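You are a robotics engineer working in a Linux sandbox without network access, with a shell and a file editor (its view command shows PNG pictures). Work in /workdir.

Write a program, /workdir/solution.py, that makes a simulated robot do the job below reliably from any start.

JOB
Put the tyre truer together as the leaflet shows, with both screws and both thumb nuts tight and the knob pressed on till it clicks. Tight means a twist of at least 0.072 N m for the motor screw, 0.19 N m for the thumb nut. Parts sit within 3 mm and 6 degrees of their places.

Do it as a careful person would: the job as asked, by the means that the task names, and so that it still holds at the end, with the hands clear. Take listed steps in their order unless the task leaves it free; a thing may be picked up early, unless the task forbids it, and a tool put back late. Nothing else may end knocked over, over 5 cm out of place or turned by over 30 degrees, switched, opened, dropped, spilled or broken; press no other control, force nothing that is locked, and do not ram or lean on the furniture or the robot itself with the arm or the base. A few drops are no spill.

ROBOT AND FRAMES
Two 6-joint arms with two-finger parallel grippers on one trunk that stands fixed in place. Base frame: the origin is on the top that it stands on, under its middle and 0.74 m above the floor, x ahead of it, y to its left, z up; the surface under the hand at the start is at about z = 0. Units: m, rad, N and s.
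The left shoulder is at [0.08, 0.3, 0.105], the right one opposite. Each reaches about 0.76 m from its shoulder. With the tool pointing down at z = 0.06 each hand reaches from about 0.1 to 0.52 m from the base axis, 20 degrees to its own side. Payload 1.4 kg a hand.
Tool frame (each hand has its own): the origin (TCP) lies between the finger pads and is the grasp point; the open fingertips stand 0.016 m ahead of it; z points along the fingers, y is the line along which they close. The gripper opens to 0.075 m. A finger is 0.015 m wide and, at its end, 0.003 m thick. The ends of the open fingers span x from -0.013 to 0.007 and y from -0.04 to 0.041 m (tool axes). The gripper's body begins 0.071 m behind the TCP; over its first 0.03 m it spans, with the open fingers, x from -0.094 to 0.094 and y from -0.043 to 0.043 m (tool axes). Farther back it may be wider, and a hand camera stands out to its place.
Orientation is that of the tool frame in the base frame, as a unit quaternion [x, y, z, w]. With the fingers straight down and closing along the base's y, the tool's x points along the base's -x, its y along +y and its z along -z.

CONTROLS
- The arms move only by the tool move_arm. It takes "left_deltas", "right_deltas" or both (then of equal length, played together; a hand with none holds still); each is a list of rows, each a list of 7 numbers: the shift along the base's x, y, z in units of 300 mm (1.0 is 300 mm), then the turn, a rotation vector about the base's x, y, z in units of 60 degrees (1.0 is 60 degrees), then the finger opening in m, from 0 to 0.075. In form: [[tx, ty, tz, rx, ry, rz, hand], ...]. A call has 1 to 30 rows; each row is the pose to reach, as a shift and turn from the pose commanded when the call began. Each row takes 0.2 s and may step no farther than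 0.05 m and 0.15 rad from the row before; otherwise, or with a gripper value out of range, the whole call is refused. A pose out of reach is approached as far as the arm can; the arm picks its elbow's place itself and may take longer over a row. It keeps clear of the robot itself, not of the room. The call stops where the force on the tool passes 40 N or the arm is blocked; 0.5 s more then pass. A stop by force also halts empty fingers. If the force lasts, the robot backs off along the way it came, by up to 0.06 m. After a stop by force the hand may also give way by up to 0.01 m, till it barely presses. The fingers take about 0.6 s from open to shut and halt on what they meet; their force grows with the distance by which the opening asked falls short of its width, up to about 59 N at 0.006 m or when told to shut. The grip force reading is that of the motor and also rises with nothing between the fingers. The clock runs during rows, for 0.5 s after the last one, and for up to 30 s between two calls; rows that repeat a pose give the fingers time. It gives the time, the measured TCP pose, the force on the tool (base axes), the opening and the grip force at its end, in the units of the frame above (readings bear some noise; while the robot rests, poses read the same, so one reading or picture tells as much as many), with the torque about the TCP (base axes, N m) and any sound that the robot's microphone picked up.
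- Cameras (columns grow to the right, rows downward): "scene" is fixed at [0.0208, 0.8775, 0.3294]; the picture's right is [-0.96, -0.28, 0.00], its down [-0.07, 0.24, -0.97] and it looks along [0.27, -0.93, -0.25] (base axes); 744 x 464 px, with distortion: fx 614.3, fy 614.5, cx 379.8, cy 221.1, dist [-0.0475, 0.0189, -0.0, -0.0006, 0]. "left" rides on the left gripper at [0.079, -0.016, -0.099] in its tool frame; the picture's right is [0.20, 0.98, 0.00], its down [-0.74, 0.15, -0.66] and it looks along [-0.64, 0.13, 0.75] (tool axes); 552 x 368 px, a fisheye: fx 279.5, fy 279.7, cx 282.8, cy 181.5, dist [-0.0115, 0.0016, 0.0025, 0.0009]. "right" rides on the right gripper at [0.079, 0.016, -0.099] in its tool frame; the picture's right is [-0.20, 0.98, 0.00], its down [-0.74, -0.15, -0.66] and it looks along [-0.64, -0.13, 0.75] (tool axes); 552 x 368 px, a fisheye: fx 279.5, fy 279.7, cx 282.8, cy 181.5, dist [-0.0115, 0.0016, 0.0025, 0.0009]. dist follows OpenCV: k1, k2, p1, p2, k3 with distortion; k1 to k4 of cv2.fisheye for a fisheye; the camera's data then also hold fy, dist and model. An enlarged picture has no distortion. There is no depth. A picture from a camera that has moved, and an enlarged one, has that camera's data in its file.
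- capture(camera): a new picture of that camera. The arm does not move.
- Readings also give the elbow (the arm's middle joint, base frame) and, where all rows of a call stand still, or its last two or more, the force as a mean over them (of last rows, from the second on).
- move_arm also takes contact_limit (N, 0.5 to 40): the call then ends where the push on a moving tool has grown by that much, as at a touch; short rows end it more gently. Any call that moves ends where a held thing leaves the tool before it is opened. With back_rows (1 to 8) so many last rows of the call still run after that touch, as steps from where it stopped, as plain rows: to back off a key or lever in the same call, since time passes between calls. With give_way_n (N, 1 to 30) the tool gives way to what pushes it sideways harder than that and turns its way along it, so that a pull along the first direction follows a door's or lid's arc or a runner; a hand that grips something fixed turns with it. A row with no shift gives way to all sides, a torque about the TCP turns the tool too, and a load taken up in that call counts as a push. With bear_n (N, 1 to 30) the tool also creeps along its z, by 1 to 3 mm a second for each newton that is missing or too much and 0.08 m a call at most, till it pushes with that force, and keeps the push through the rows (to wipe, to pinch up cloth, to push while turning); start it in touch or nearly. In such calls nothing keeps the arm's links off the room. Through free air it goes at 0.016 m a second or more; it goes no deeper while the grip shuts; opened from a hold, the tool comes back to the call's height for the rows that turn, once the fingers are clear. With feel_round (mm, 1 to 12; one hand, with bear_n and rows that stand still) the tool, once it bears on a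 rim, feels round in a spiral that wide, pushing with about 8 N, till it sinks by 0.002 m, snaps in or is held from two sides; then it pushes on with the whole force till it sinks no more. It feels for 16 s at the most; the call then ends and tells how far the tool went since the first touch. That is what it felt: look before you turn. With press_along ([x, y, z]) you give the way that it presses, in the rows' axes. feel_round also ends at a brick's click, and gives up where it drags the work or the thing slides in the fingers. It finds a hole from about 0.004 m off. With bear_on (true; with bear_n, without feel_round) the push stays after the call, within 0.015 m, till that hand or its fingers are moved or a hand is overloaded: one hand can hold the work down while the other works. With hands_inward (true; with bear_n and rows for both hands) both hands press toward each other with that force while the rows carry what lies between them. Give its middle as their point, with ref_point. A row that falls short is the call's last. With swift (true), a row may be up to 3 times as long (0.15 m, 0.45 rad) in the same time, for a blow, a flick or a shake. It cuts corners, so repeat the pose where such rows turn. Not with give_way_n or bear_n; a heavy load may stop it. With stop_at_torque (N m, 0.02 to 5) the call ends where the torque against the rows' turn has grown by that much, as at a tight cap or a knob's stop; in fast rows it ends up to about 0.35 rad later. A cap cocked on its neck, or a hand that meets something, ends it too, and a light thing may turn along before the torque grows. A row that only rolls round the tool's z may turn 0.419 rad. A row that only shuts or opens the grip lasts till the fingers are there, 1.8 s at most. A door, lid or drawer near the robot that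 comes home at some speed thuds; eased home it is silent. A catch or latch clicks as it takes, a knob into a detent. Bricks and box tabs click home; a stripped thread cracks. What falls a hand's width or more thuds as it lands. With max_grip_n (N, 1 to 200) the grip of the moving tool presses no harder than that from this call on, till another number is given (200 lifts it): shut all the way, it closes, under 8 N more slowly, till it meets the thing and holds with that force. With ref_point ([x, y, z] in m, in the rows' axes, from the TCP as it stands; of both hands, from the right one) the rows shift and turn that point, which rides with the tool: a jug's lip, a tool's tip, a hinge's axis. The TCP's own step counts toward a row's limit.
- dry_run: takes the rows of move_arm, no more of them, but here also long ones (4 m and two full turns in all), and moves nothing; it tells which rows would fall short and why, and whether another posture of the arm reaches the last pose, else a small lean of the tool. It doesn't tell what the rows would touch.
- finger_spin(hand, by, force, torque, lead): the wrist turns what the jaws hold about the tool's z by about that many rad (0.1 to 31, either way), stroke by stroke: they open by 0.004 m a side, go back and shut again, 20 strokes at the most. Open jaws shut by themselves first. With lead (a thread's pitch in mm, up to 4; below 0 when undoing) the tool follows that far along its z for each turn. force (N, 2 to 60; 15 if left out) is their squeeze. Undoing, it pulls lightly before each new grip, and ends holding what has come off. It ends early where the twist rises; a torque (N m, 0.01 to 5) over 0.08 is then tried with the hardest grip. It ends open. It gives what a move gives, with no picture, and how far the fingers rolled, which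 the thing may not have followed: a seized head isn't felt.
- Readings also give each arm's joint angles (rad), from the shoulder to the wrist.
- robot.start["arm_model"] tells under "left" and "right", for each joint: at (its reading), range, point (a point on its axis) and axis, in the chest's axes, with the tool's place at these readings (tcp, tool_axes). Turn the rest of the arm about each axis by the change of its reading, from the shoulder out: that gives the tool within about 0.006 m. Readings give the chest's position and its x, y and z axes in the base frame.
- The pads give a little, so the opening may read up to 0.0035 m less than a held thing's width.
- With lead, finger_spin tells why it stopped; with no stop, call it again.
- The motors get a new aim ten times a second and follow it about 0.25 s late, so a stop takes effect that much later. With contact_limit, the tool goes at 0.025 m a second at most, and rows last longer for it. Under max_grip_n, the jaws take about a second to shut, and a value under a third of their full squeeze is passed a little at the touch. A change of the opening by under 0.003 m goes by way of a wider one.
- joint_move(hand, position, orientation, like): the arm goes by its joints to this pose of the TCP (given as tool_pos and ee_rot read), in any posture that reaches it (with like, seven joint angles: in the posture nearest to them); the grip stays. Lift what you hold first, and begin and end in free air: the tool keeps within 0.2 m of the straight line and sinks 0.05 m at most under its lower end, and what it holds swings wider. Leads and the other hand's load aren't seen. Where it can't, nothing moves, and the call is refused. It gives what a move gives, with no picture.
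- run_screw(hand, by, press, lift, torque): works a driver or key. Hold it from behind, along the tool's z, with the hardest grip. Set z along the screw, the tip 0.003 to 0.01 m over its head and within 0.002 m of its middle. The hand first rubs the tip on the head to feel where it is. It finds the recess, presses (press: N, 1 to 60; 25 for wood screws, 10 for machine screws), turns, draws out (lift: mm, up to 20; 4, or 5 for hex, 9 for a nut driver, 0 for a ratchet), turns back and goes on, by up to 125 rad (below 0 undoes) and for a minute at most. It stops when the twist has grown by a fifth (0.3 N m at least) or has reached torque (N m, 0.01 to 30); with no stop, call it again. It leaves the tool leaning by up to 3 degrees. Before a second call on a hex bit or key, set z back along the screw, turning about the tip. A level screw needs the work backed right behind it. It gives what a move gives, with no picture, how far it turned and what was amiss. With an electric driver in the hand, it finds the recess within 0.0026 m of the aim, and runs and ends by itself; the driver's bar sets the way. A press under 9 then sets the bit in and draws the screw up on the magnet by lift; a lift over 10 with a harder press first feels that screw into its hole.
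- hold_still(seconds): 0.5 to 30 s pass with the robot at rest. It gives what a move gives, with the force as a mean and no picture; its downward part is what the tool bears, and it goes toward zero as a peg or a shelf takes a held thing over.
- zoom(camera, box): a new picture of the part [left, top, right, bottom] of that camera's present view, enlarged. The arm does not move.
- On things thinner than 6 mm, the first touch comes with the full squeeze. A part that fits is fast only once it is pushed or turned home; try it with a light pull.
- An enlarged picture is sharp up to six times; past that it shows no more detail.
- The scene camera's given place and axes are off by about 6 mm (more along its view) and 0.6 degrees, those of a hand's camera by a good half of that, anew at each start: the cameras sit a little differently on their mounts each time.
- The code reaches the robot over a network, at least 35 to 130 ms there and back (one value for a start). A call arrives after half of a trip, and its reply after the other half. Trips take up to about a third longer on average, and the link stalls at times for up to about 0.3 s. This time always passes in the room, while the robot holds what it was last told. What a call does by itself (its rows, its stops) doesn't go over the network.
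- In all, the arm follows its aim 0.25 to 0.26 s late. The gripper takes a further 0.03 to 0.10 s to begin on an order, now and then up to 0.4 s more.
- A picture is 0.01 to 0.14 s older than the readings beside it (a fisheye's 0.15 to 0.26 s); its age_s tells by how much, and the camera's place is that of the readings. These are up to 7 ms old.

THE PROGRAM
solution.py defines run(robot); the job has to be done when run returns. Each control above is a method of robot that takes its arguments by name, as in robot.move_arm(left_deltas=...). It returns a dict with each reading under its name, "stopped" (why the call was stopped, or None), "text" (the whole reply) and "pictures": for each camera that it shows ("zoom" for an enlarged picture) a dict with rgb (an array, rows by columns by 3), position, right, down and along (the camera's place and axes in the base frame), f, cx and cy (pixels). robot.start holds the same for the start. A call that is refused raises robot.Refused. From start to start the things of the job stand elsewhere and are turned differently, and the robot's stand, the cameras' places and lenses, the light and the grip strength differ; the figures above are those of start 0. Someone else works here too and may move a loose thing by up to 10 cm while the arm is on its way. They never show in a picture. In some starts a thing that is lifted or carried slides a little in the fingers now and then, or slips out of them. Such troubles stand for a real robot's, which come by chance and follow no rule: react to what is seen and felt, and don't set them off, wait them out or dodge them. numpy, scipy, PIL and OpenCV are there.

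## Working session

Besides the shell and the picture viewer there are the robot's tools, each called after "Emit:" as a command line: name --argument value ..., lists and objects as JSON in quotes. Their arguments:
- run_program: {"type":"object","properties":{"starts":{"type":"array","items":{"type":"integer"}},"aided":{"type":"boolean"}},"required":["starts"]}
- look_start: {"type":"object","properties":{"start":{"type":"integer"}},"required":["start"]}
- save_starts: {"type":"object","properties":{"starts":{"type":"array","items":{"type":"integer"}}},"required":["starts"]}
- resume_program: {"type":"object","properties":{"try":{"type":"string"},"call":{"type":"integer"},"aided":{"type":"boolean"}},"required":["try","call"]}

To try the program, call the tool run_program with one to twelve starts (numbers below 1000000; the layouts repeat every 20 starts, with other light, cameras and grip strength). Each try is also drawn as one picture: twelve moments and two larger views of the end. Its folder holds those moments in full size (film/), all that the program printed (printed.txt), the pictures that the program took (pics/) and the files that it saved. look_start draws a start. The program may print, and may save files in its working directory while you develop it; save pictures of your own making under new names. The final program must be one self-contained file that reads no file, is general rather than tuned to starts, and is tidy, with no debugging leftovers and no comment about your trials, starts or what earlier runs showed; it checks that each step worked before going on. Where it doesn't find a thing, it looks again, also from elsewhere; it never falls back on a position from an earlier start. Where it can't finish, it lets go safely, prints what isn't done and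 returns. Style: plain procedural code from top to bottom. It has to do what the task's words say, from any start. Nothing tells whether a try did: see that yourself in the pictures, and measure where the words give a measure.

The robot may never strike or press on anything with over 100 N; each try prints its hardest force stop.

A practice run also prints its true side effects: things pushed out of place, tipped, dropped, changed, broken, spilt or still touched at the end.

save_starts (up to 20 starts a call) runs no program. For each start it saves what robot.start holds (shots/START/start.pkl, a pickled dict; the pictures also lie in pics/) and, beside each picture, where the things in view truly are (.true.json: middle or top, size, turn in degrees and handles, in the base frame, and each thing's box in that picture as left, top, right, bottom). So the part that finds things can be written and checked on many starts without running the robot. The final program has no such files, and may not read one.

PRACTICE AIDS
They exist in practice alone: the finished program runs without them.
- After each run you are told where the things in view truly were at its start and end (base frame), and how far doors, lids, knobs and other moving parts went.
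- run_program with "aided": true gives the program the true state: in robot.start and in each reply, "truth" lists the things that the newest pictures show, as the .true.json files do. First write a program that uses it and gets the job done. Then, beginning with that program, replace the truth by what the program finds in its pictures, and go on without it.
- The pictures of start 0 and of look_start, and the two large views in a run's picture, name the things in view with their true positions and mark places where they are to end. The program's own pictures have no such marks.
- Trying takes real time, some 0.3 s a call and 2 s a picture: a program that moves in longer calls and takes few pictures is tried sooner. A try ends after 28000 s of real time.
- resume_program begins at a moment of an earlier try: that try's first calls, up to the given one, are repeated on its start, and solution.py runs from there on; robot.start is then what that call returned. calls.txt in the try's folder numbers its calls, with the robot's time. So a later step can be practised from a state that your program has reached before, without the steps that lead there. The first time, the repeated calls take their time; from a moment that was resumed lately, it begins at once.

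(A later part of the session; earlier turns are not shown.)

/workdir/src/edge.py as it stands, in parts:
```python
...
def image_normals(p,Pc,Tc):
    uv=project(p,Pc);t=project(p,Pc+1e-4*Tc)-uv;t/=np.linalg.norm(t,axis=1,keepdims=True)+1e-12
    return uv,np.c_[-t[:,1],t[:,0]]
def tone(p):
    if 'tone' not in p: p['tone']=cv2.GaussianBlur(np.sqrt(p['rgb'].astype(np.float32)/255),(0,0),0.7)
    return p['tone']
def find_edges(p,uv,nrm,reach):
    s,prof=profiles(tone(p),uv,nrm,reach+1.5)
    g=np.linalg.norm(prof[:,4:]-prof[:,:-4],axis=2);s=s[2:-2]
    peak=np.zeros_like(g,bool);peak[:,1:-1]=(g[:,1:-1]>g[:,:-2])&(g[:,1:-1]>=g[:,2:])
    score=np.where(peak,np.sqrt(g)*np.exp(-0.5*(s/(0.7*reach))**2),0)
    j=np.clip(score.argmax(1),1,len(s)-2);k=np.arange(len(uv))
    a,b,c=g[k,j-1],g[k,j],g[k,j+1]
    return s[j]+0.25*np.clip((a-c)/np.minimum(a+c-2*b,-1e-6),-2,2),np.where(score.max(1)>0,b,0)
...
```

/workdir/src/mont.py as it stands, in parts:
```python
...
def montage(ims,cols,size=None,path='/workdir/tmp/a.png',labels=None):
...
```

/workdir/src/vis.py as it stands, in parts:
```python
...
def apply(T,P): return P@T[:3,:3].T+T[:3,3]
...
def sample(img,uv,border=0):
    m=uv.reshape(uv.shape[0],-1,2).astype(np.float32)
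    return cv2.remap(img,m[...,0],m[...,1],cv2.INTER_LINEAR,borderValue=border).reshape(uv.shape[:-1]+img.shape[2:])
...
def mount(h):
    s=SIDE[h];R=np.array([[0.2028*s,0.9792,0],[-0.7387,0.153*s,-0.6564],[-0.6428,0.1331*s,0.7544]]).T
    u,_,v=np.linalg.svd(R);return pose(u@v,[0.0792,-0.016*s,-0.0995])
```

View /workdir/start0/pics/000_scene.png

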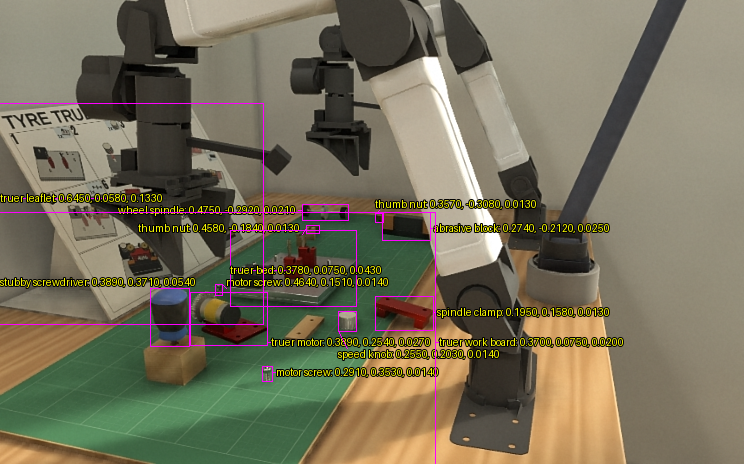

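```bash
cd /workdir; cat shots/0/pics/000_scene.true.json | head -c 5000; echo; cat solution.py; cat tmp/fit1.py tmp/fit2.py tmp/fit3.py src/dimfit.py src/mont.py; ls data pics
```

```text
{"time_s": 0.0, "things": [{"name": "truer motor", "centre": [0.389, 0.254, 0.027], "size": [0.073, 0.053, 0.043], "yaw": 161.0, "tilt": 0, "foot_top_z": [0.006, 0.049], "box": [190, 292, 267, 345]}, {"name": "wheel spindle", "centre": [0.475, -0.292, 0.021], "size": [0.094, 0.031, 0.031], "yaw": -177.0, "tilt": 0, "foot_top_z": [0.006, 0.037], "box": [302, 204, 348, 220]}, {"name": "spindle clamp", "centre": [0.195, 0.158, 0.013], "size": [0.07, 0.025, 0.019], "yaw": 172.0, "tilt": 7, "foot_top_z": [0.0, 0.027], "box": [375, 296, 433, 330]}, {"name": "abrasive block", "centre": [0.274, -0.212, 0.025], "size": [0.108, 0.023, 0.038], "yaw": -9.0, "tilt": 0, "foot_top_z": [0.006, 0.044], "box": [382, 212, 430, 240]}, {"name": "motor screw", "centre": [0.464, 0.151, 0.014], "size": [0.009, 0.009, 0.015], "yaw": 57.0, "tilt": 0, "foot_top_z": [0.006, 0.021], "box": [215, 284, 222, 295]}, {"name": "motor screw", "centre": [0.291, 0.353, 0.014], "size": [0.009, 0.009, 0.015], "yaw": 135.0, "tilt": 0, "foot_top_z": [0.006, 0.021], "box": [262, 366, 272, 381]}, {"name": "thumb nut", "centre": [0.357, -0.308, 0.013], "size": [0.025, 0.025, 0.014], "yaw": -19.0, "tilt": 0, "foot_top_z": [0.006, 0.02], "box": [375, 213, 383, 222]}, {"name": "thumb nut", "centre": [0.458, -0.184, 0.013], "size": [0.025, 0.025, 0.014], "yaw": -9.0, "tilt": 0, "foot_top_z": [0.006, 0.02], "box": [306, 225, 319, 233]}, {"name": "speed knob", "centre": [0.255, 0.203, 0.014], "size": [0.022, 0.022, 0.016], "yaw": -146.0, "tilt": 0, "foot_top_z": [0.006, 0.022], "box": [338, 311, 356, 331]}, {"name": "stubby screwdriver",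 "centre": [0.389, 0.371, 0.054], "size": [0.095, 0.036, 0.033], "yaw": 76.0, "tilt": 87, "foot_top_z": [0.005, 0.103], "handles": [[0.388, 0.369, 0.08]], "box": [150, 288, 189, 346]}, {"name": "truer bed", "centre": [0.378, 0.075, 0.043], "size": [0.164, 0.132, 0.074], "yaw": -90.0, "tilt": 0, "foot_top_z": [0.006, 0.08], "box": [230, 230, 356, 306]}, {"name": "truer work board", "centre": [0.37, 0.075, 0.02], "size": [0.86, 0.33, 0.04], "yaw": -90.0, "tilt": 0, "foot_top_z": [0.0, 0.04], "box": [-17, 212, 435, 470]}, {"name": "truer leaflet", "centre": [0.645, 0.058, 0.133], "size": [0.42, 0.193, 0.265], "yaw": -91.0, "tilt": 0, "foot_top_z": [0.0, 0.265], "box": [-11, 103, 263, 324]}]}
import sys;sys.path.insert(0,'/workdir/src')
from dev0 import *
from vis import *
def run(robot):
    d=Dev(robot);out=open('log.txt','w');o=np.array([0.37,0.075]);h='right'
    p=d.cmd[h][:3,3]+[0,0,0.03];d.go(h,lean_ok(h,p,0))
    T0=down([0.36,-0.08,0.07],0.6)
    d.go(h,lean_ok(h,[0.36,-0.08,0.13],0.6));d.go(h,T0,hold=3)
    def true():
        w=d.zoom(h,[80,0,480,200]);f=fit_grid(w,cam_pose(w),o);return f['T']@inv(mount(h)),cam_pose(w)@inv(mount(h))
    A0,B0=true()
    rad=np.array([0.3,0.22,0]);rad/=np.linalg.norm(rad);R=np.array([rad,np.cross([0,0,1],rad),[0,0,1]])
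    def at(T,v,w=(0,0,0)):return nudge(T,np.r_[R.T@np.array(v)/1e3,R.T@np.array(w)])
    for mode in ('dither','jone','one'):
        print(mode,file=out)
        for off in [(0,0,0),(0,0,0),(0,0,0),(.5,0,0),(1,0,0),(1,.5,0),(1,1,0),(-1,-1,0),(0,0,0),(0,0,-5)]:
            T=at(T0,off);a=ik(h,T)
            if mode=='one':P=[at(T,[0,8,12],[.03,.03,.04])]*2+[at(T,[0,4,11],[.015,.015,.02]),at(T,[0,0,10]),at(T,[0,0,7]),at(T,[0,0,4]),at(T,[0,0,2]),T,T,T]
            elif mode=='dither':P=[fk(h,a+np.array([.012,-.012,.02,.03,.03,.03])*s) for s in np.repeat([1,-.85,.7,-.55,.42,-.3,.2,-.1,0],2)]
            else:P=[fk(h,a+np.array([.02,-.025,-.025,.04,.04,.04])*s) for s in (1,1,.7,.45,.25,.1,0,0,0)]
            if off[2]<0:P=[at(T0,[0,0,-2]),at(T0,[0,0,-4]),T,T,T]
            r=d.rows(h,P);b=R@(np.array(r[h+'_tool_pos'])-T[:3,3])*1e3
            A,B=true()
            print(off,'read-cmd',b.round(1),'true-cmd',(R@(A-A0)[:3,3]*1e3-off).round(1),np.degrees(R@rotvec(A[:3,:3]@A0[:3,:3].T)).round(1),'F',(R@r[h+'_force']).round(1),r['t'],file=out)
    out.close()
import sys;sys.path.insert(0,'src')
from dimfit import *
L=pickle.load(open('data/close11.pkl','rb'))
def motor(x0,x1,y0,y1,t,h1,h3,h4x,h4y,rh,cx0,cx1,cw,ay,az,g0,g1,rg,c0,l0,l1,c1,e1,rc,rl,re):
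    return [box(x0,x1,y0,y1,0,t),hole((h1,0),t,rh),hole((0,0),t,rh),hole((h3,0),t,rh),hole((h4x,h4y),t,rh),
      box(cx0,cx1,ay-cw,ay+cw,t,az-8),rod(0,(ay,az),g0,g1,rg),rod(0,(ay,az),c0,l0,rc),rod(0,(ay,az),l0,l1,rl),rod(0,(ay,az),l1,c1,rc),rod(0,(ay,az),c1,e1,re)]
par=dict(x0=-31.6,x1=31.7,y0=-40.7,y1=8,t=5,h1=-20,h3=20,h4x=24,h4y=-32,rh=2.8,cx0=-28,cx1=6,cw=8.5,ay=-28.7,az=26,g0=-40.3,g1=-34,rg=17,c0=-29.5,l0=-21,l1=-1.5,c1=6.5,e1=12,rc=13,rl=13.3,re=12.7)
O=pose(rz(np.radians(-4)),[0.402,0.222,0.006])@pose(p=[0.005,0.0188,0])
pics=[p for p in L if p['tag']=='motor0']
par,O,C=dimfit(pics,motor,par,O)
ims=[draw(p,motor(**par),O,c) for p,c in zip(pics,C)][2:5]
def bed(hx,hy,z,bx0,bx1,by0,by1,bz,px0,px1,py,pw,pz,sx,sy,sz,sr,kx,ky,kz,kr,kt,hx1,hy1,hy2,rh,ax,ay,bx,by,lx,ly,pinz,pr,pt,s0,s1,szz,ps):
    m=[box(-hx,hx,-hy,hy,z-0.1,z),box(bx0,bx1,by0,by1,z,bz),rod(2,(kx,ky),bz,kz-2,kr),rod(2,(kx,ky),kz-2,kz,kr,kt),hole((hx1,hy1),z,rh),hole((hx1,hy2),z,rh)]
    for s in (-1,1):
        m+=[box(px0,px1,s*py-pw,s*py+pw,z,szz),box(px0,s0,s*py-pw,s*py+pw,szz,pz),box(s1,px1,s*py-pw,s*py+pw,szz,pz),rod(2,(sx,s*sy),pz,sz-0.8,sr,look='x'),rod(2,(sx,s*sy),sz-0.8,sz,sr,ps)]
    for a in [(ax,ay),(bx,by),(lx,ly),(lx,-ly)]:
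        m+=[rod(2,a,z,pinz-2,pr),rod(2,a,pinz-2,pinz,pr,pt)]
    return m
par=dict(hx=65.7,hy=81.7,z=16,bx0=19.5,bx1=60,by0=36,by1=77,bz=35.7,px0=-18.6,px1=6,py=26,pw=4.3,pz=47,sx=-1,sy=26,sz=74,sr=2.5,kx=39,ky=57,kz=46.3,kr=3,kt=1.6,hx1=52.4,hy1=-57.6,hy2=-17.8,rh=2.3,ax=20.6,ay=-61,bx=52.3,by=-37.5,lx=-35.6,ly=38,pinz=26.5,pr=2.5,pt=1.2,s0=-14,s1=-8,szz=40,ps=2)
pics=[p for p in L[:56] if p['tag'].startswith('bed')]
par,O,C=dimfit(pics,bed,par,pose(np.eye(3),[0.378,0.075,0.006]))
ims+=[draw(p,bed(**par),O,c) for p,c in zip(pics,C) if any(p is L[i] for i in (34,37,42))]
montage(ims,3)
import sys;sys.path.insert(0,'src')
from dimfit import *
L=pickle.load(open('data/close11.pkl','rb'));K=pickle.load(open('data/close0.pkl','rb'))
ims=[]
def do(name,pics,build,par,O,show,**kw):
    print(name);par,O,C=dimfit(pics,build,par,O,**kw)
    ims.extend(draw(pics[i],build(**par),O,C[i]) for i in show)
def spindle(z,gw,rg,w0,w1,rw,h0,rh,ra,rr):
    m=[rod(0,(0,z),-gw,gw,rg),rod(0,(0,z),-h0,h0,ra)]
    for s in(-1,1):m+=[rod(0,(0,z),*sorted((s*w0,s*w1)),rw),rod(0,(0,z),*sorted((s*h0,s*w0)),rh),rod(0,(0,z),*sorted((s*w0-0.05,s*w1+0.05)),rr)]
    return m
do('spindle',[p for p in L if p['tag']=='spindle0'],spindle,dict(z=15.4,gw=3,rg=14.5,w0=37,w1=47,rw=10.5,h0=33,rh=3.5,ra=2,rr=7.5),pose(rz(np.radians(-46)),[0.383,-0.226,0.006]),[1,3],reaches=(20,14,10,7,5,4,3,3))
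def clamp(hx,hy,z0,z1,f0,f1,fy0,fy1,ox,oy,rh):
    return [box(-hx,hx,-hy,hy,z0,z1),box(f0,f1,fy0,fy1,0,z0),box(-f1,-f0,fy0,fy1,0,z0),hole((ox,oy),z1,rh),hole((-ox,oy),z1,rh)]
do('clamp',[p for p in L if p['tag']=='clamp0'],clamp,dict(hx=35,hy=12.4,z0=12,z1=19,f0=20,f1=32,fy0=-11.8,fy1=11.8,ox=26,oy=5.6,rh=2.7),pose(rz(np.radians(-63)),[0.2846,-0.2528,0.006]),[1,2])
def block(hx,y0,y1,z0,z1,p0,p1,q0,q1,pz0,pz1):
    return [box(-hx,hx,y0,y1,0,z0),box(-hx,hx,y0,y1,z0,z1),box(p0,p1,q0,q1,pz0,pz1),box(-p1,-p0,q0,q1,pz0,pz1)]
def blockm(**k):return block(**k)
pics=[p for p in K if p['tag']=='block0']
def ray(p,u,v):
    d=p['T'][:3,:3]@[(u%414*552/414-p['cx'])/p['f'],(v%414*552/414-p['cy'])/p['f'],1];return p['T'][:3,3],d/np.linalg.norm(d)
def tri(*obs):
    A=np.zeros((3,3));b=np.zeros(3)
    for i,u,v in obs:
        c,d=ray(K[i],u,v);M=np.eye(3)-np.outer(d,d);A+=M;b+=M@c
    return np.linalg.solve(A,b)
O=pose(rz(np.radians(-9)),[0.274,-0.212,0.006])
for obs in [((61,745,113),(65,1160,324),(71,35,623)),((61,745,113),(71,38,594)),((61,701,96),(71,35,623)),((61,658,170),(71,115,642)),((61,702,185),(71,130,606)),((61,669,82),(71,30,640)),((61,535,345),(71,346,724)),((61,592,362),(71,382,681)),((61,657,27),(67,1596,196)),((61,710,42),(71,58,526)),((61,729,70),(71,57,535))][1:]:
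    print((apply(inv(O),tri(*obs))*1000).round(1))
def disc(r,z,rh):return [rod(2,(0,0),0,z,r)]+([hole((0,0),z,rh)] if rh>0.1 else [])
do('nut',[p for p in K if p['tag']=='nut0'],disc,dict(r=12.2,z=14,rh=2.5),pose(np.eye(3),[0.357,-0.308,0.006]),[3],free=(0,1),reaches=(25,20,14,10,7,5,4,3))
do('knob',[p for p in L if p['tag']=='knob0'],disc,dict(r=11,z=16,rh=0),pose(np.eye(3),[0.244,0.151,0.006]),[1],free=(0,1),fixed=('rh',),reaches=(25,20,14,10,7,5,4,3))
def screw(r,z0,z1,z2,rh,rt):return [rod(2,(0,0),0,z0,r),rod(2,(0,0),z0,z1,rh),rod(2,(0,0),z1,z2,rh,rt)]
do('screw',[p for p in K if p['tag']=='screw0']+[],screw,dict(r=2.4,z0=10.5,z1=13.5,z2=15,rh=4.5,rt=3.6),pose(np.eye(3),[0.291,0.353,0.006]),[3,0],free=(0,1),reaches=(14,10,7,5,4,3),gap=0.0007)
montage(ims,4,size=414)
import sys;sys.path.insert(0,'src')
from dimfit import *
L=pickle.load(open('data/close11.pkl','rb'));K=pickle.load(open('data/close0.pkl','rb'))
ims=[]
def do(name,pics,build,par,O,show,**kw):
    print(name);par,O,C=dimfit(pics,build,par,O,**kw)
    ims.extend(draw(pics[i],build(**par),O,C[i]) for i in show)
def block(hx,hy,z0,z1,p0,p1,q0,q1,pz0,pz1):
    return [box(-hx,hx,-hy,hy,0,z0),box(-hx,hx,-hy,hy,z0,z1),box(p0,p1,q0,q1,pz0,pz1),box(-p1,-p0,q0,q1,pz0,pz1)]
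pics=[p for p in K if p['tag']=='block0']
O=pose(rz(np.radians(-9)),[0.274,-0.212,0.006])@pose(p=[0,-0.002,0])
do('block',pics,block,dict(hx=54,hy=9,z0=13,z1=38,p0=30,p1=54,q0=0,q1=13.6,pz0=13,pz1=38.5),O,[1,6,3])
def spindle(z,gw,rg,w0,w1,rw,h0,rh,ra,rr):
    m=[rod(0,(0,z),-gw,gw,rg),rod(0,(0,z),-h0,h0,ra)]
    for s in(-1,1):m+=[rod(0,(0,z),*sorted((s*w0,s*w1)),rw),rod(0,(0,z),*sorted((s*h0,s*w0)),rh),rod(0,(0,z),*sorted((s*w0-0.05,s*w1+0.05)),rr)]
    return m
pics=[p for p in L if p['tag']=='spindle0']
for p in pics: p['rgb']=cv2.resize(p['rgb'],None,fx=1,fy=1)
do('spindle',pics,spindle,dict(z=15.9,gw=3.25,rg=15.9,w0=36,w1=47,rw=11,h0=31.6,rh=4,ra=2,rr=8.5),pose(rz(np.radians(-46.3)),[0.3832,-0.2257,0.006]),[],reaches=(4,3,3,2,2))
ims.append(cv2.resize(L[101]['rgb'][100:280,340:520],(552,552)));ims.append(cv2.resize(L[105]['rgb'][280:460,270:450],(552,552)));ims.append(cv2.resize(K[61]['rgb'][10:260,250:500],(552,552)))
montage(ims,3,size=480)
from edge import *
from mont import *
import pickle
def dimfit(pics,build,par,O,fixed=(),reaches=(14,10,7,5,4,3,3,2.5,2.5),cam_sig=(0.0003,0.001),free=(0,1,5),skip=('x',),gap=0.0015):
    names=[k for k in par if k not in fixed];par=dict(par)
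    keys=sorted({tuple(p['T'].ravel()) for p in pics});ci=[keys.index(tuple(p['T'].ravel())) for p in pics]
    cd=np.zeros((len(keys),6));n=len(names);par0=dict(par)
    for reach in reaches:
        N=n+6+6*len(keys);H=np.zeros((N,N));g=np.zeros(N);E=[]
        model=build(**par);pert=[build(**{**par,k:par[k]+1e-3}) for k in names]
        for p,c in zip(pics,ci):
            C=nudge(p['T'],cd[c]);M=inv(C)@O;eye=inv(M)[:3,3]
            P,Tn,F,idx=all_edges(model,eye,gap)
            Pc=apply(M,P);uv,nr=image_normals(p,Pc,Tn@M[:3,:3].T)
            ok=F&~hidden(model,eye,P)&(uv>5).all(1)&(uv<np.array(p['rgb'].shape[1::-1])-5).all(1)&np.array([model[i]['look'] not in skip for i in idx])
            if 'block' in p: ok&=sample(p['block'],uv[None])[0]==0
            if ok.sum()<5:continue
            uv,nr=uv[ok],nr[ok];e,st=find_edges(p,uv,nr,reach)
            Jm=np.zeros((ok.sum(),N))
            for j,m in enumerate(pert):
                Q=all_edges(m,eye,gap)[0]
                if len(Q)==len(P):Jm[:,j]=((project(p,apply(M,Q[ok]))-uv)*nr).sum(1)/1e-3
            for j in range(6):
                d=np.eye(6)[j]*1e-6
                Jm[:,n+j]=((project(p,apply(inv(C)@nudge(O,d),P[ok]))-uv)*nr).sum(1)/1e-6
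                Jm[:,n+6+6*c+j]=((project(p,apply(inv(nudge(C,d))@O,P[ok]))-uv)*nr).sum(1)/1e-6
            w=np.clip((st-0.02)/0.1,0,1)/(1+(e/(0.35*reach))**2)**2/1.5**2
            H+=Jm.T@(Jm*w[:,None]);g+=Jm.T@(w*e);E.append(e[st>0.05])
        pr=np.r_[np.full(n,1/1.5**2),[1 if j in free else 1e14 for j in range(6)],np.tile(np.repeat(1/np.array(cam_sig)**2,3),len(keys))]
        cur=np.r_[[par[k]-par0[k] for k in names],np.zeros(6),cd.ravel()]
        d=np.linalg.solve(H+np.diag(pr),g-pr*cur)
        for k,x in zip(names,d):par[k]+=x
        O=nudge(O,d[n:n+6]);cd+=d[n+6:].reshape(-1,6)
    sd=np.sqrt(np.diag(np.linalg.inv(H+np.diag(pr))));E=np.concatenate(E)
    print(' '.join(f'{k}={par[k]:.2f}({s:.2f})' for k,s in zip(names,sd)))
    print('O',O[:3,3],np.degrees(rotvec(O[:3,:3])),'mad',np.median(abs(E)),'cams',(cd.std(0)*1000).round(2))
    return par,O,[nudge(p['T'],cd[c]) for p,c in zip(pics,ci)]
import cv2,numpy as np
def montage(ims,cols,size=None,path='/workdir/tmp/a.png',labels=None):
    out=[]
    for i,im in enumerate(ims):
        im=np.ascontiguousarray(im[:,:,::-1])
        if size: im=cv2.resize(im,(size,size) if np.isscalar(size) else size,interpolation=cv2.INTER_AREA)
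        if labels is not None: cv2.putText(im,str(labels[i]),(3,16),0,0.55,(0,255,255),1,cv2.LINE_AA)
        out.append(im)
    while len(out)%cols: out.append(out[0]*0)
    cv2.imwrite(path,np.vstack([np.hstack(out[i:i+cols]) for i in range(0,len(out),cols)]))
data:
cal11.pkl
cal6.pkl
close0.pkl
close11.pkl

pics:
```

```bash
cd /workdir; cat > tmp/t.py <<'E'
import sys;sys.path.insert(0,'src')
from dimfit import *
K=pickle.load(open('data/close0.pkl','rb'))
I=[i for i,p in enumerate(K) if p['tag'] in('fing','tip')]
for i in I:p=K[i];print(i,p['tag'],p['hand'],round(p['f']),round(p['cx']),round(p['cy']),p['read'][p['hand']+'_finger_gap'])
montage([K[i]['rgb'] for i in I[:12]],4,size=400,labels=I[:12])
E
python tmp/t.py
```

```text
10 fing left 300 282 206 0.0746
11 tip left 760 269 280 0.0746
12 fing left 300 282 206 0.0396
13 tip left 760 269 280 0.0396
14 fing left 300 282 206 0.0197
15 tip left 760 269 280 0.0197
16 fing left 300 282 206 0.0
17 tip left 760 269 280 0.0
18 fing right 300 282 206 0.0749
19 tip right 760 269 280 0.0749
20 fing right 300 282 206 0.0401
21 tip right 760 269 280 0.0401
22 fing right 300 282 206 0.0199
23 tip right 760 269 280 0.0199
24 fing right 300 282 206 0.0
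25 tip right 760 269 280 0.0
```

View /workdir/tmp/a.png

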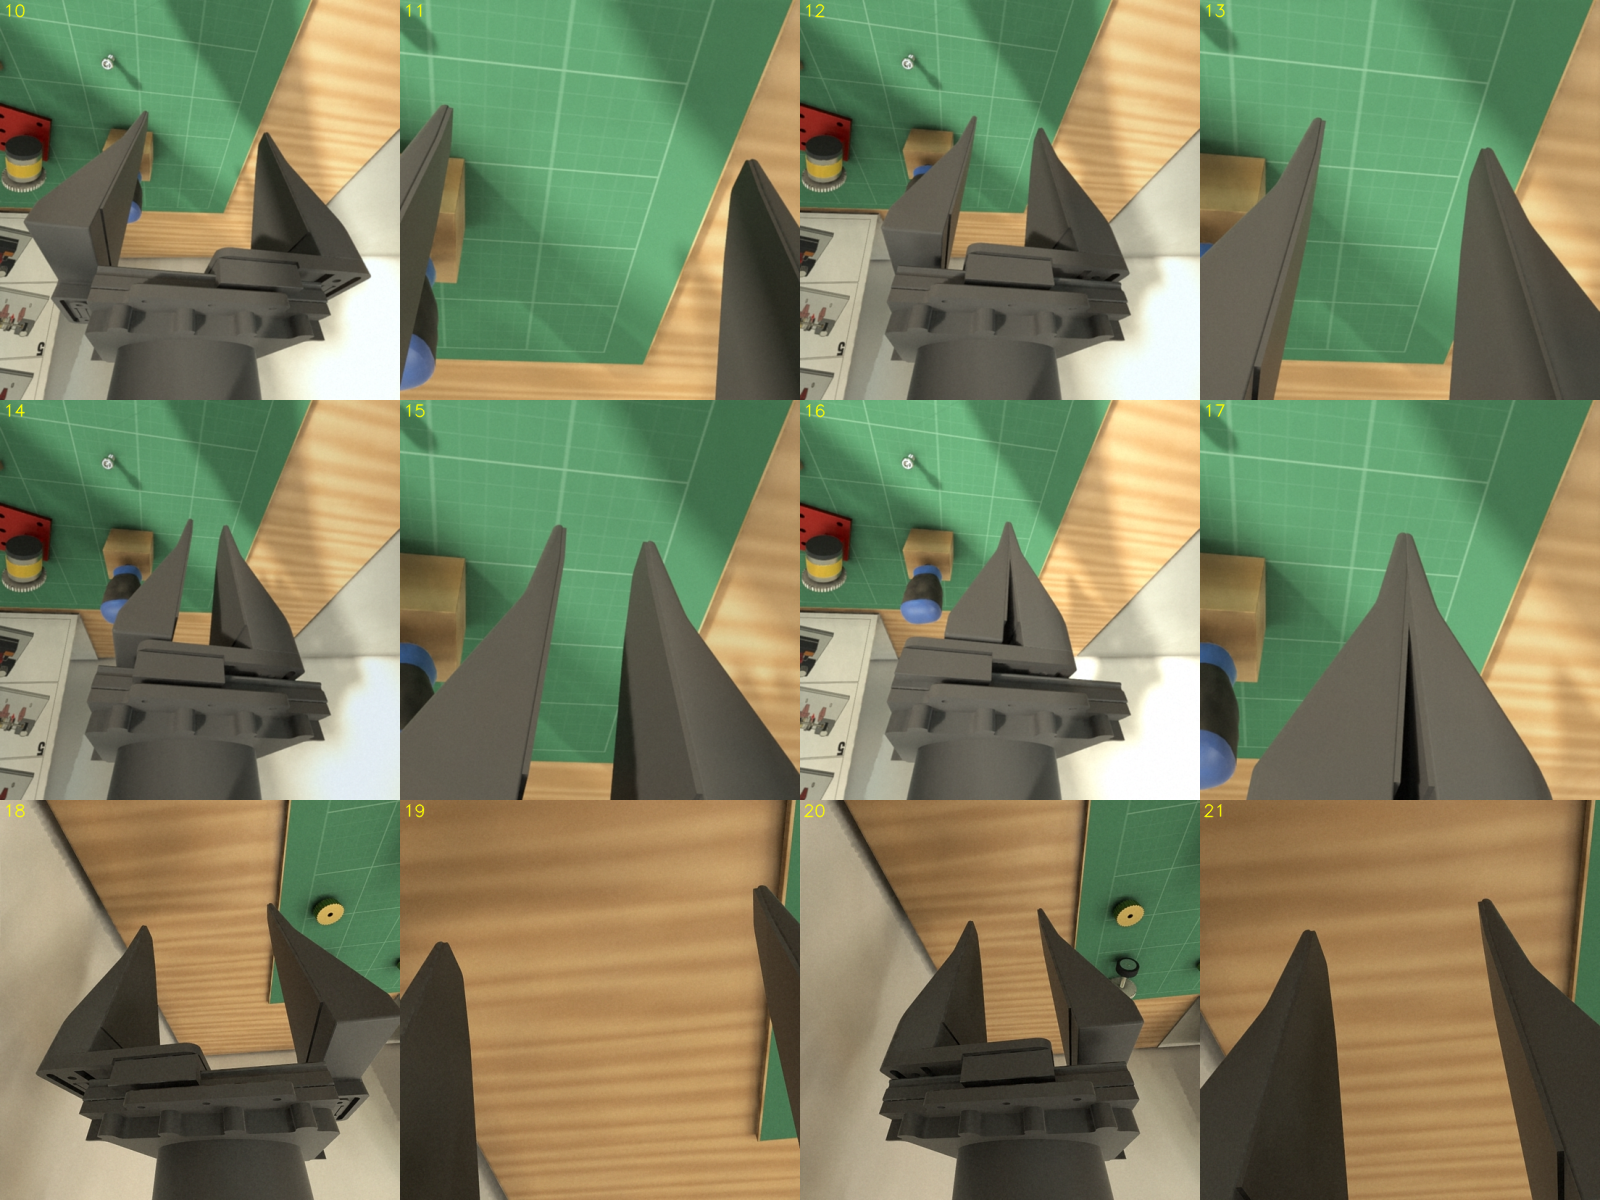

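```bash
cd /workdir; cat > tmp/t.py <<'E'
import sys;sys.path.insert(0,'src')
from dimfit import *
K=pickle.load(open('data/close0.pkl','rb'))
ims=[]
for i,(u,v) in [(11,(62,146)),(11,(485,220)),(13,(165,165)),(13,(395,205)),(15,(220,172)),(15,(345,196)),(17,(283,185)),(25,(270,185))]:
    im=K[i]['rgb'];im=cv2.copyMakeBorder(im,100,100,100,100,0)[v+80:v+200,u+40:u+160]
    ims.append(cv2.resize(im,(480,480),interpolation=cv2.INTER_CUBIC))
montage(ims,4,size=400)
E
python tmp/t.py
```

```text
(no output)
```

View /workdir/tmp/a.png

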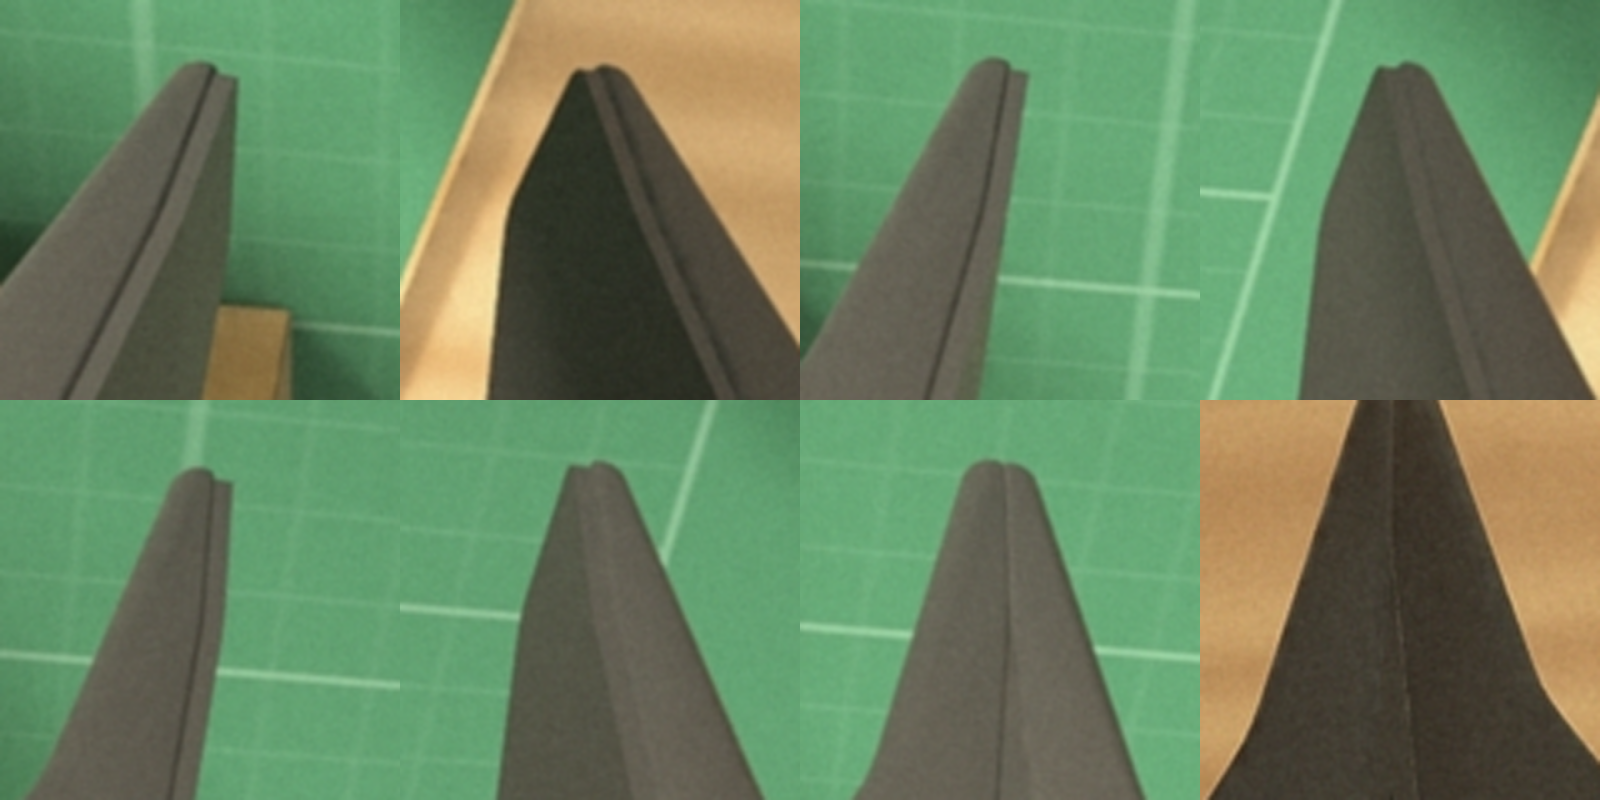

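```bash
cd /workdir; cat > tmp/fing.py <<'E'
import sys;sys.path.insert(0,'src')
from dimfit import *
from scipy.optimize import least_squares
K=pickle.load(open('data/close0.pkl','rb'))
# triangulate from manual picks (left hand, nominal mount)
M=mount('left')
def tri(obs,s):
    A=np.zeros((3,3));b=np.zeros(3)
    for i,g,u,v in obs:
        p=K[i];d=M[:3,:3]@[(u-p['cx'])/p['f'],(v-p['cy'])/p['f'],1];d/=np.linalg.norm(d);c=M[:3,3]-[0,s*g/2,0];Q=np.eye(3)-np.outer(d,d);A+=Q;b+=Q@c
    return np.linalg.solve(A,b)*1e3
print(tri([(11,.075,73.1,149.1),(13,.04,173.4,166.9),(15,.02,229.6,176.6)],-1))
print(tri([(11,.075,479,221),(13,.04,389.3,204.8),(15,.02,336,195.5)],1))
print(tri([(11,.075,458.3,262.4),(13,.04,371.9,249.2),(15,.02,321.6,239)],1))
def segs(a,g):
    y1,x2,z2,y2,x3,y3,t0,t1,xo,zt,zt2=a
    out=[]
    for s in(-1,1):
        f=lambda x,y,z:np.array([x,s*(y+g*500),z])/1e3
        out+=[(f(7,y1,15.3),f(x2,y2,z2)),(f(x2,y2,z2),f(x3,y3,-9)),(f(xo,t0,14),f(xo,t1,-9)),(f(7,y1+1.2,zt),f(7,y1+2.6,zt2))]
    return out
a=np.array([-1,-4,15.3,-1,-24,0,2.5,6.5,7,16,16.]);D={'left':np.zeros(3),'right':np.zeros(3)}
pics=[(K[i],g) for i,g in [(11,.075),(13,.04),(15,.02),(19,.075),(21,.04),(23,.02)]]
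def pts(x,p,g):
    h=p['hand'];d=x[11:14] if h=='left' else x[14:17]
    P=[];Tn=[]
    for A,B in segs(x[:11],g):
        n=10 if np.linalg.norm(A-B)>0.004 else 3
        for u in np.linspace(.1,.9,n):P.append(A+u*(B-A)+d/1e3);Tn.append((B-A)/np.linalg.norm(B-A))
    Mi=inv(mount(h));return image_normals(p,apply(Mi,np.array(P)),np.array(Tn)@Mi[:3,:3].T)
x=np.r_[a,np.zeros(6)]
x[11:14]=[float(v) for v in sys.argv[1:4]];x[14:17]=[float(v) for v in sys.argv[4:7]]
x0=x.copy()
for reach in (8,6,5,4,3,3,2,2):
    obs=[]
    for p,g in pics:
        uv,nr=pts(x,p,g);e,st=find_edges(p,uv,nr,reach);obs.append((uv+e[:,None]*nr,nr,np.clip((st-.02)/.1,0,1)))
    def res(x):
        return np.concatenate([((pts(x,p,g)[0]-o[0])*o[1]).sum(1)*o[2] for (p,g),o in zip(pics,obs)]+[(x-x0)/3])
    r=least_squares(res,x,loss='cauchy',f_scale=0.7);x=r.x
print(x.round(2),np.median(abs(r.fun)))
ims=[]
for p,g in pics:
    im=cv2.resize(p['rgb'],None,fx=2,fy=2)
    for u in pts(x,p,g)[0]:cv2.circle(im,tuple(int(round(v*2+.5)) for v in u),1,(255,0,0),-1)
    ims.append(im[150:700])
montage(ims,2,size=(800,400))
E
python tmp/fing.py 0 0 0 0 0 0
```

```text
[ 4.4041  2.3254 14.8025]
[ 4.4582  1.9103 14.4699]
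[-6.0046  1.8493 14.6091]Traceback (most recent call last):
  File "/workdir/tmp/fing.py", line 40, in <module>
    r=least_squares(res,x,loss='cauchy',f_scale=0.7);x=r.x
    return func(*args, **kwargs)
    result = trf(vector_fun.fun, vector_fun.jac, x0, f0, J0, lb, ub, ftol, xtol,
                 gtol, max_nfev, x_scale, loss_function, tr_solver,
                 tr_options.copy(), verbose, callback=callback_wrapped)
    return trf_no_bounds(
        fun, jac, x0, f0, J0, ftol, xtol, gtol, max_nfev, x_scale,
        loss_function, tr_solver, tr_options, verbose, callback=callback)
    f_new = fun(x_new)
    self._update_fun()
    ~~~~~~~~~~~~~~~~^^
    self.f = self.fun_wrapped(xp_copy(self.x))
             ~~~~~~~~~~~~~~~~^^^^^^^^^^^^^^^^^
    return np.atleast_1d(self.fun(x))
                         ~~~~~~~~^^^
    return self.f(x, *self.args, **self.kwargs)
           ~~~~~~^^^^^^^^^^^^^^^^^^^^^^^^^^^^^^
  File "/workdir/tmp/fing.py", line 39, in res
    return np.concatenate([((pts(x,p,g)[0]-o[0])*o[1]).sum(1)*o[2] for (p,g),o in zip(pics,obs)]+[(x-x0)/3])
                             ~~~~~~~~~~~~~^~~~~
ValueError: operands could not be broadcast together with shapes (80,2) (66,2) 
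```

View /workdir/tmp/a.png

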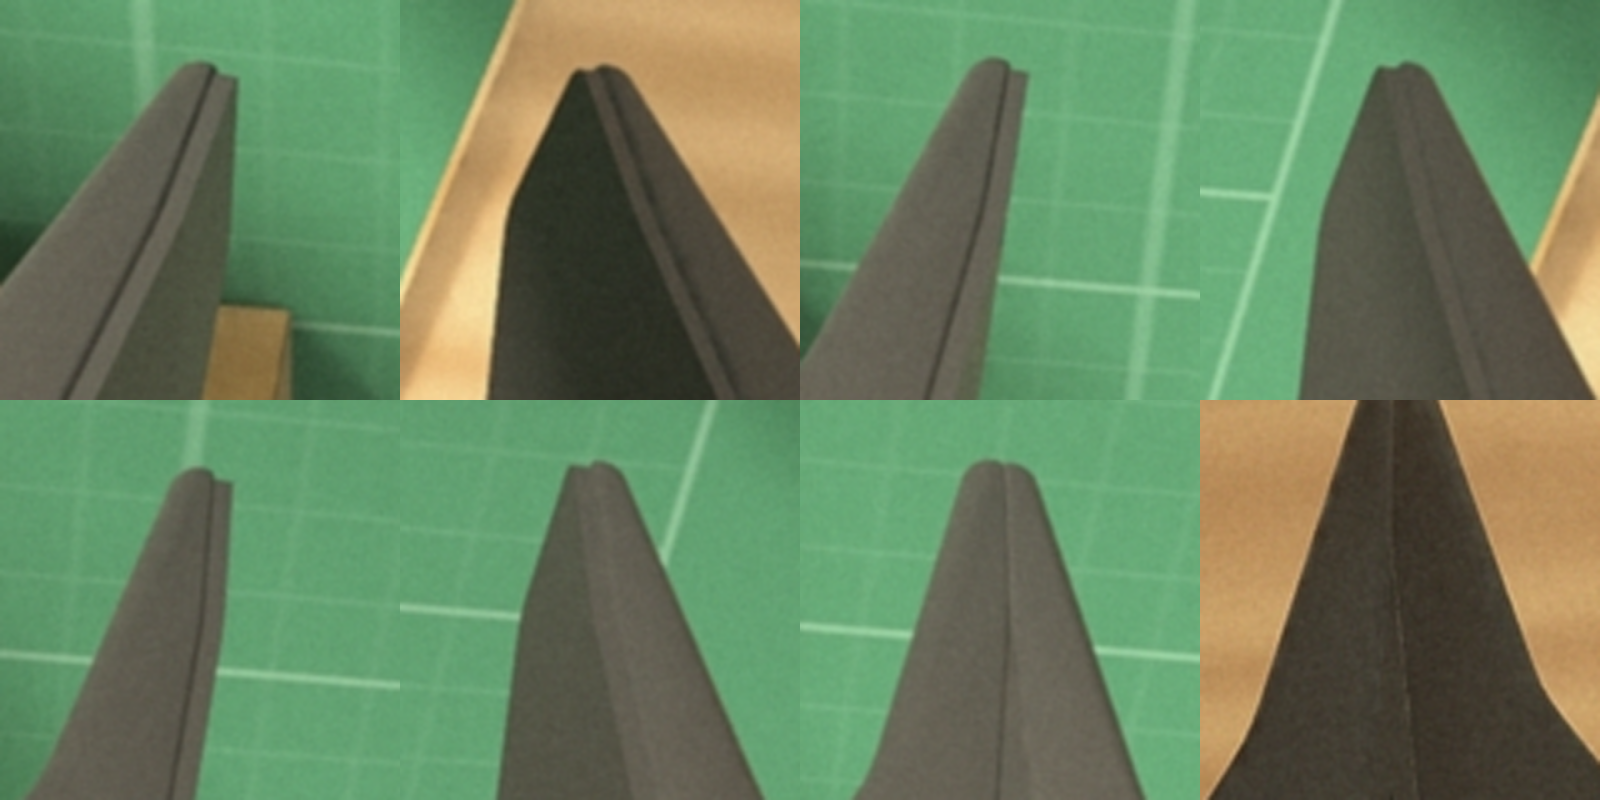

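```bash
cd /workdir; python - <<'E'
s=open('tmp/fing.py').read()
s=s.replace("for A,B in segs(x[:11],g):\n        n=10 if np.linalg.norm(A-B)>0.004 else 3","for k,(A,B) in enumerate(segs(x[:11],g)):\n        n=10 if k%4<3 else 2")
s=s.replace("(f(7,y1,15.3),f(x2,y2,z2))","(f(5.25,y1,15.5),f(x2,y2,z2))").replace("(f(7,y1+1.2,zt),f(7,y1+2.6,zt2))","(f(5.25,y1+1.4,zt),f(5.25,y1+2.6,zt2))")
s=s.replace("a=np.array([-1,-4,15.3,-1,-24,0,2.5,6.5,7,16,16.])","a=np.array([-.2,-5.25,15.5,-.2,-24,0,3.6,8,5.25,16.2,16.])")
s=s.replace("x0=x.copy()","""for h,o in(('left',11),('right',14)):
    best=[]
    for dx in np.arange(-5,5,.5):
      for dy in np.arange(-5,5,.5):
        for dz in np.arange(-5,5,1.):
            y=x.copy();y[o:o+3]=dx,dy,dz;p,g=[q for q in pics if q[0]['hand']==h][0];uv,nr=pts(y,p,g)
            best.append((np.sqrt(np.linalg.norm(sample(tone(p),(uv+2*nr)[None])-sample(tone(p),(uv-2*nr)[None]),axis=2)).sum(),dx,dy,dz))
    print(max(best));x[o:o+3]=max(best)[1:]
x0=x.copy()""")
open('tmp/fing.py','w').write(s)
E
python tmp/fing.py 0 0 0 0 0 0
```

```text
[ 4.4041  2.3254 14.8025]
[ 4.4582  1.9103 14.4699]
[-6.0046  1.8493 14.6091]
(np.float32(34.31112), np.float64(-1.5), np.float64(2.0), np.float64(0.0))
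(np.float32(34.618973), np.float64(4.0), np.float64(1.5), np.float64(-1.0))
[ -0.05  -5.67  14.85  -0.2  -27.09   0.35   2.92   7.09   5.99  16.5   16.41  -1.65   2.06   0.3    3.96   1.41  -1.09] 0.2798214444192475
```

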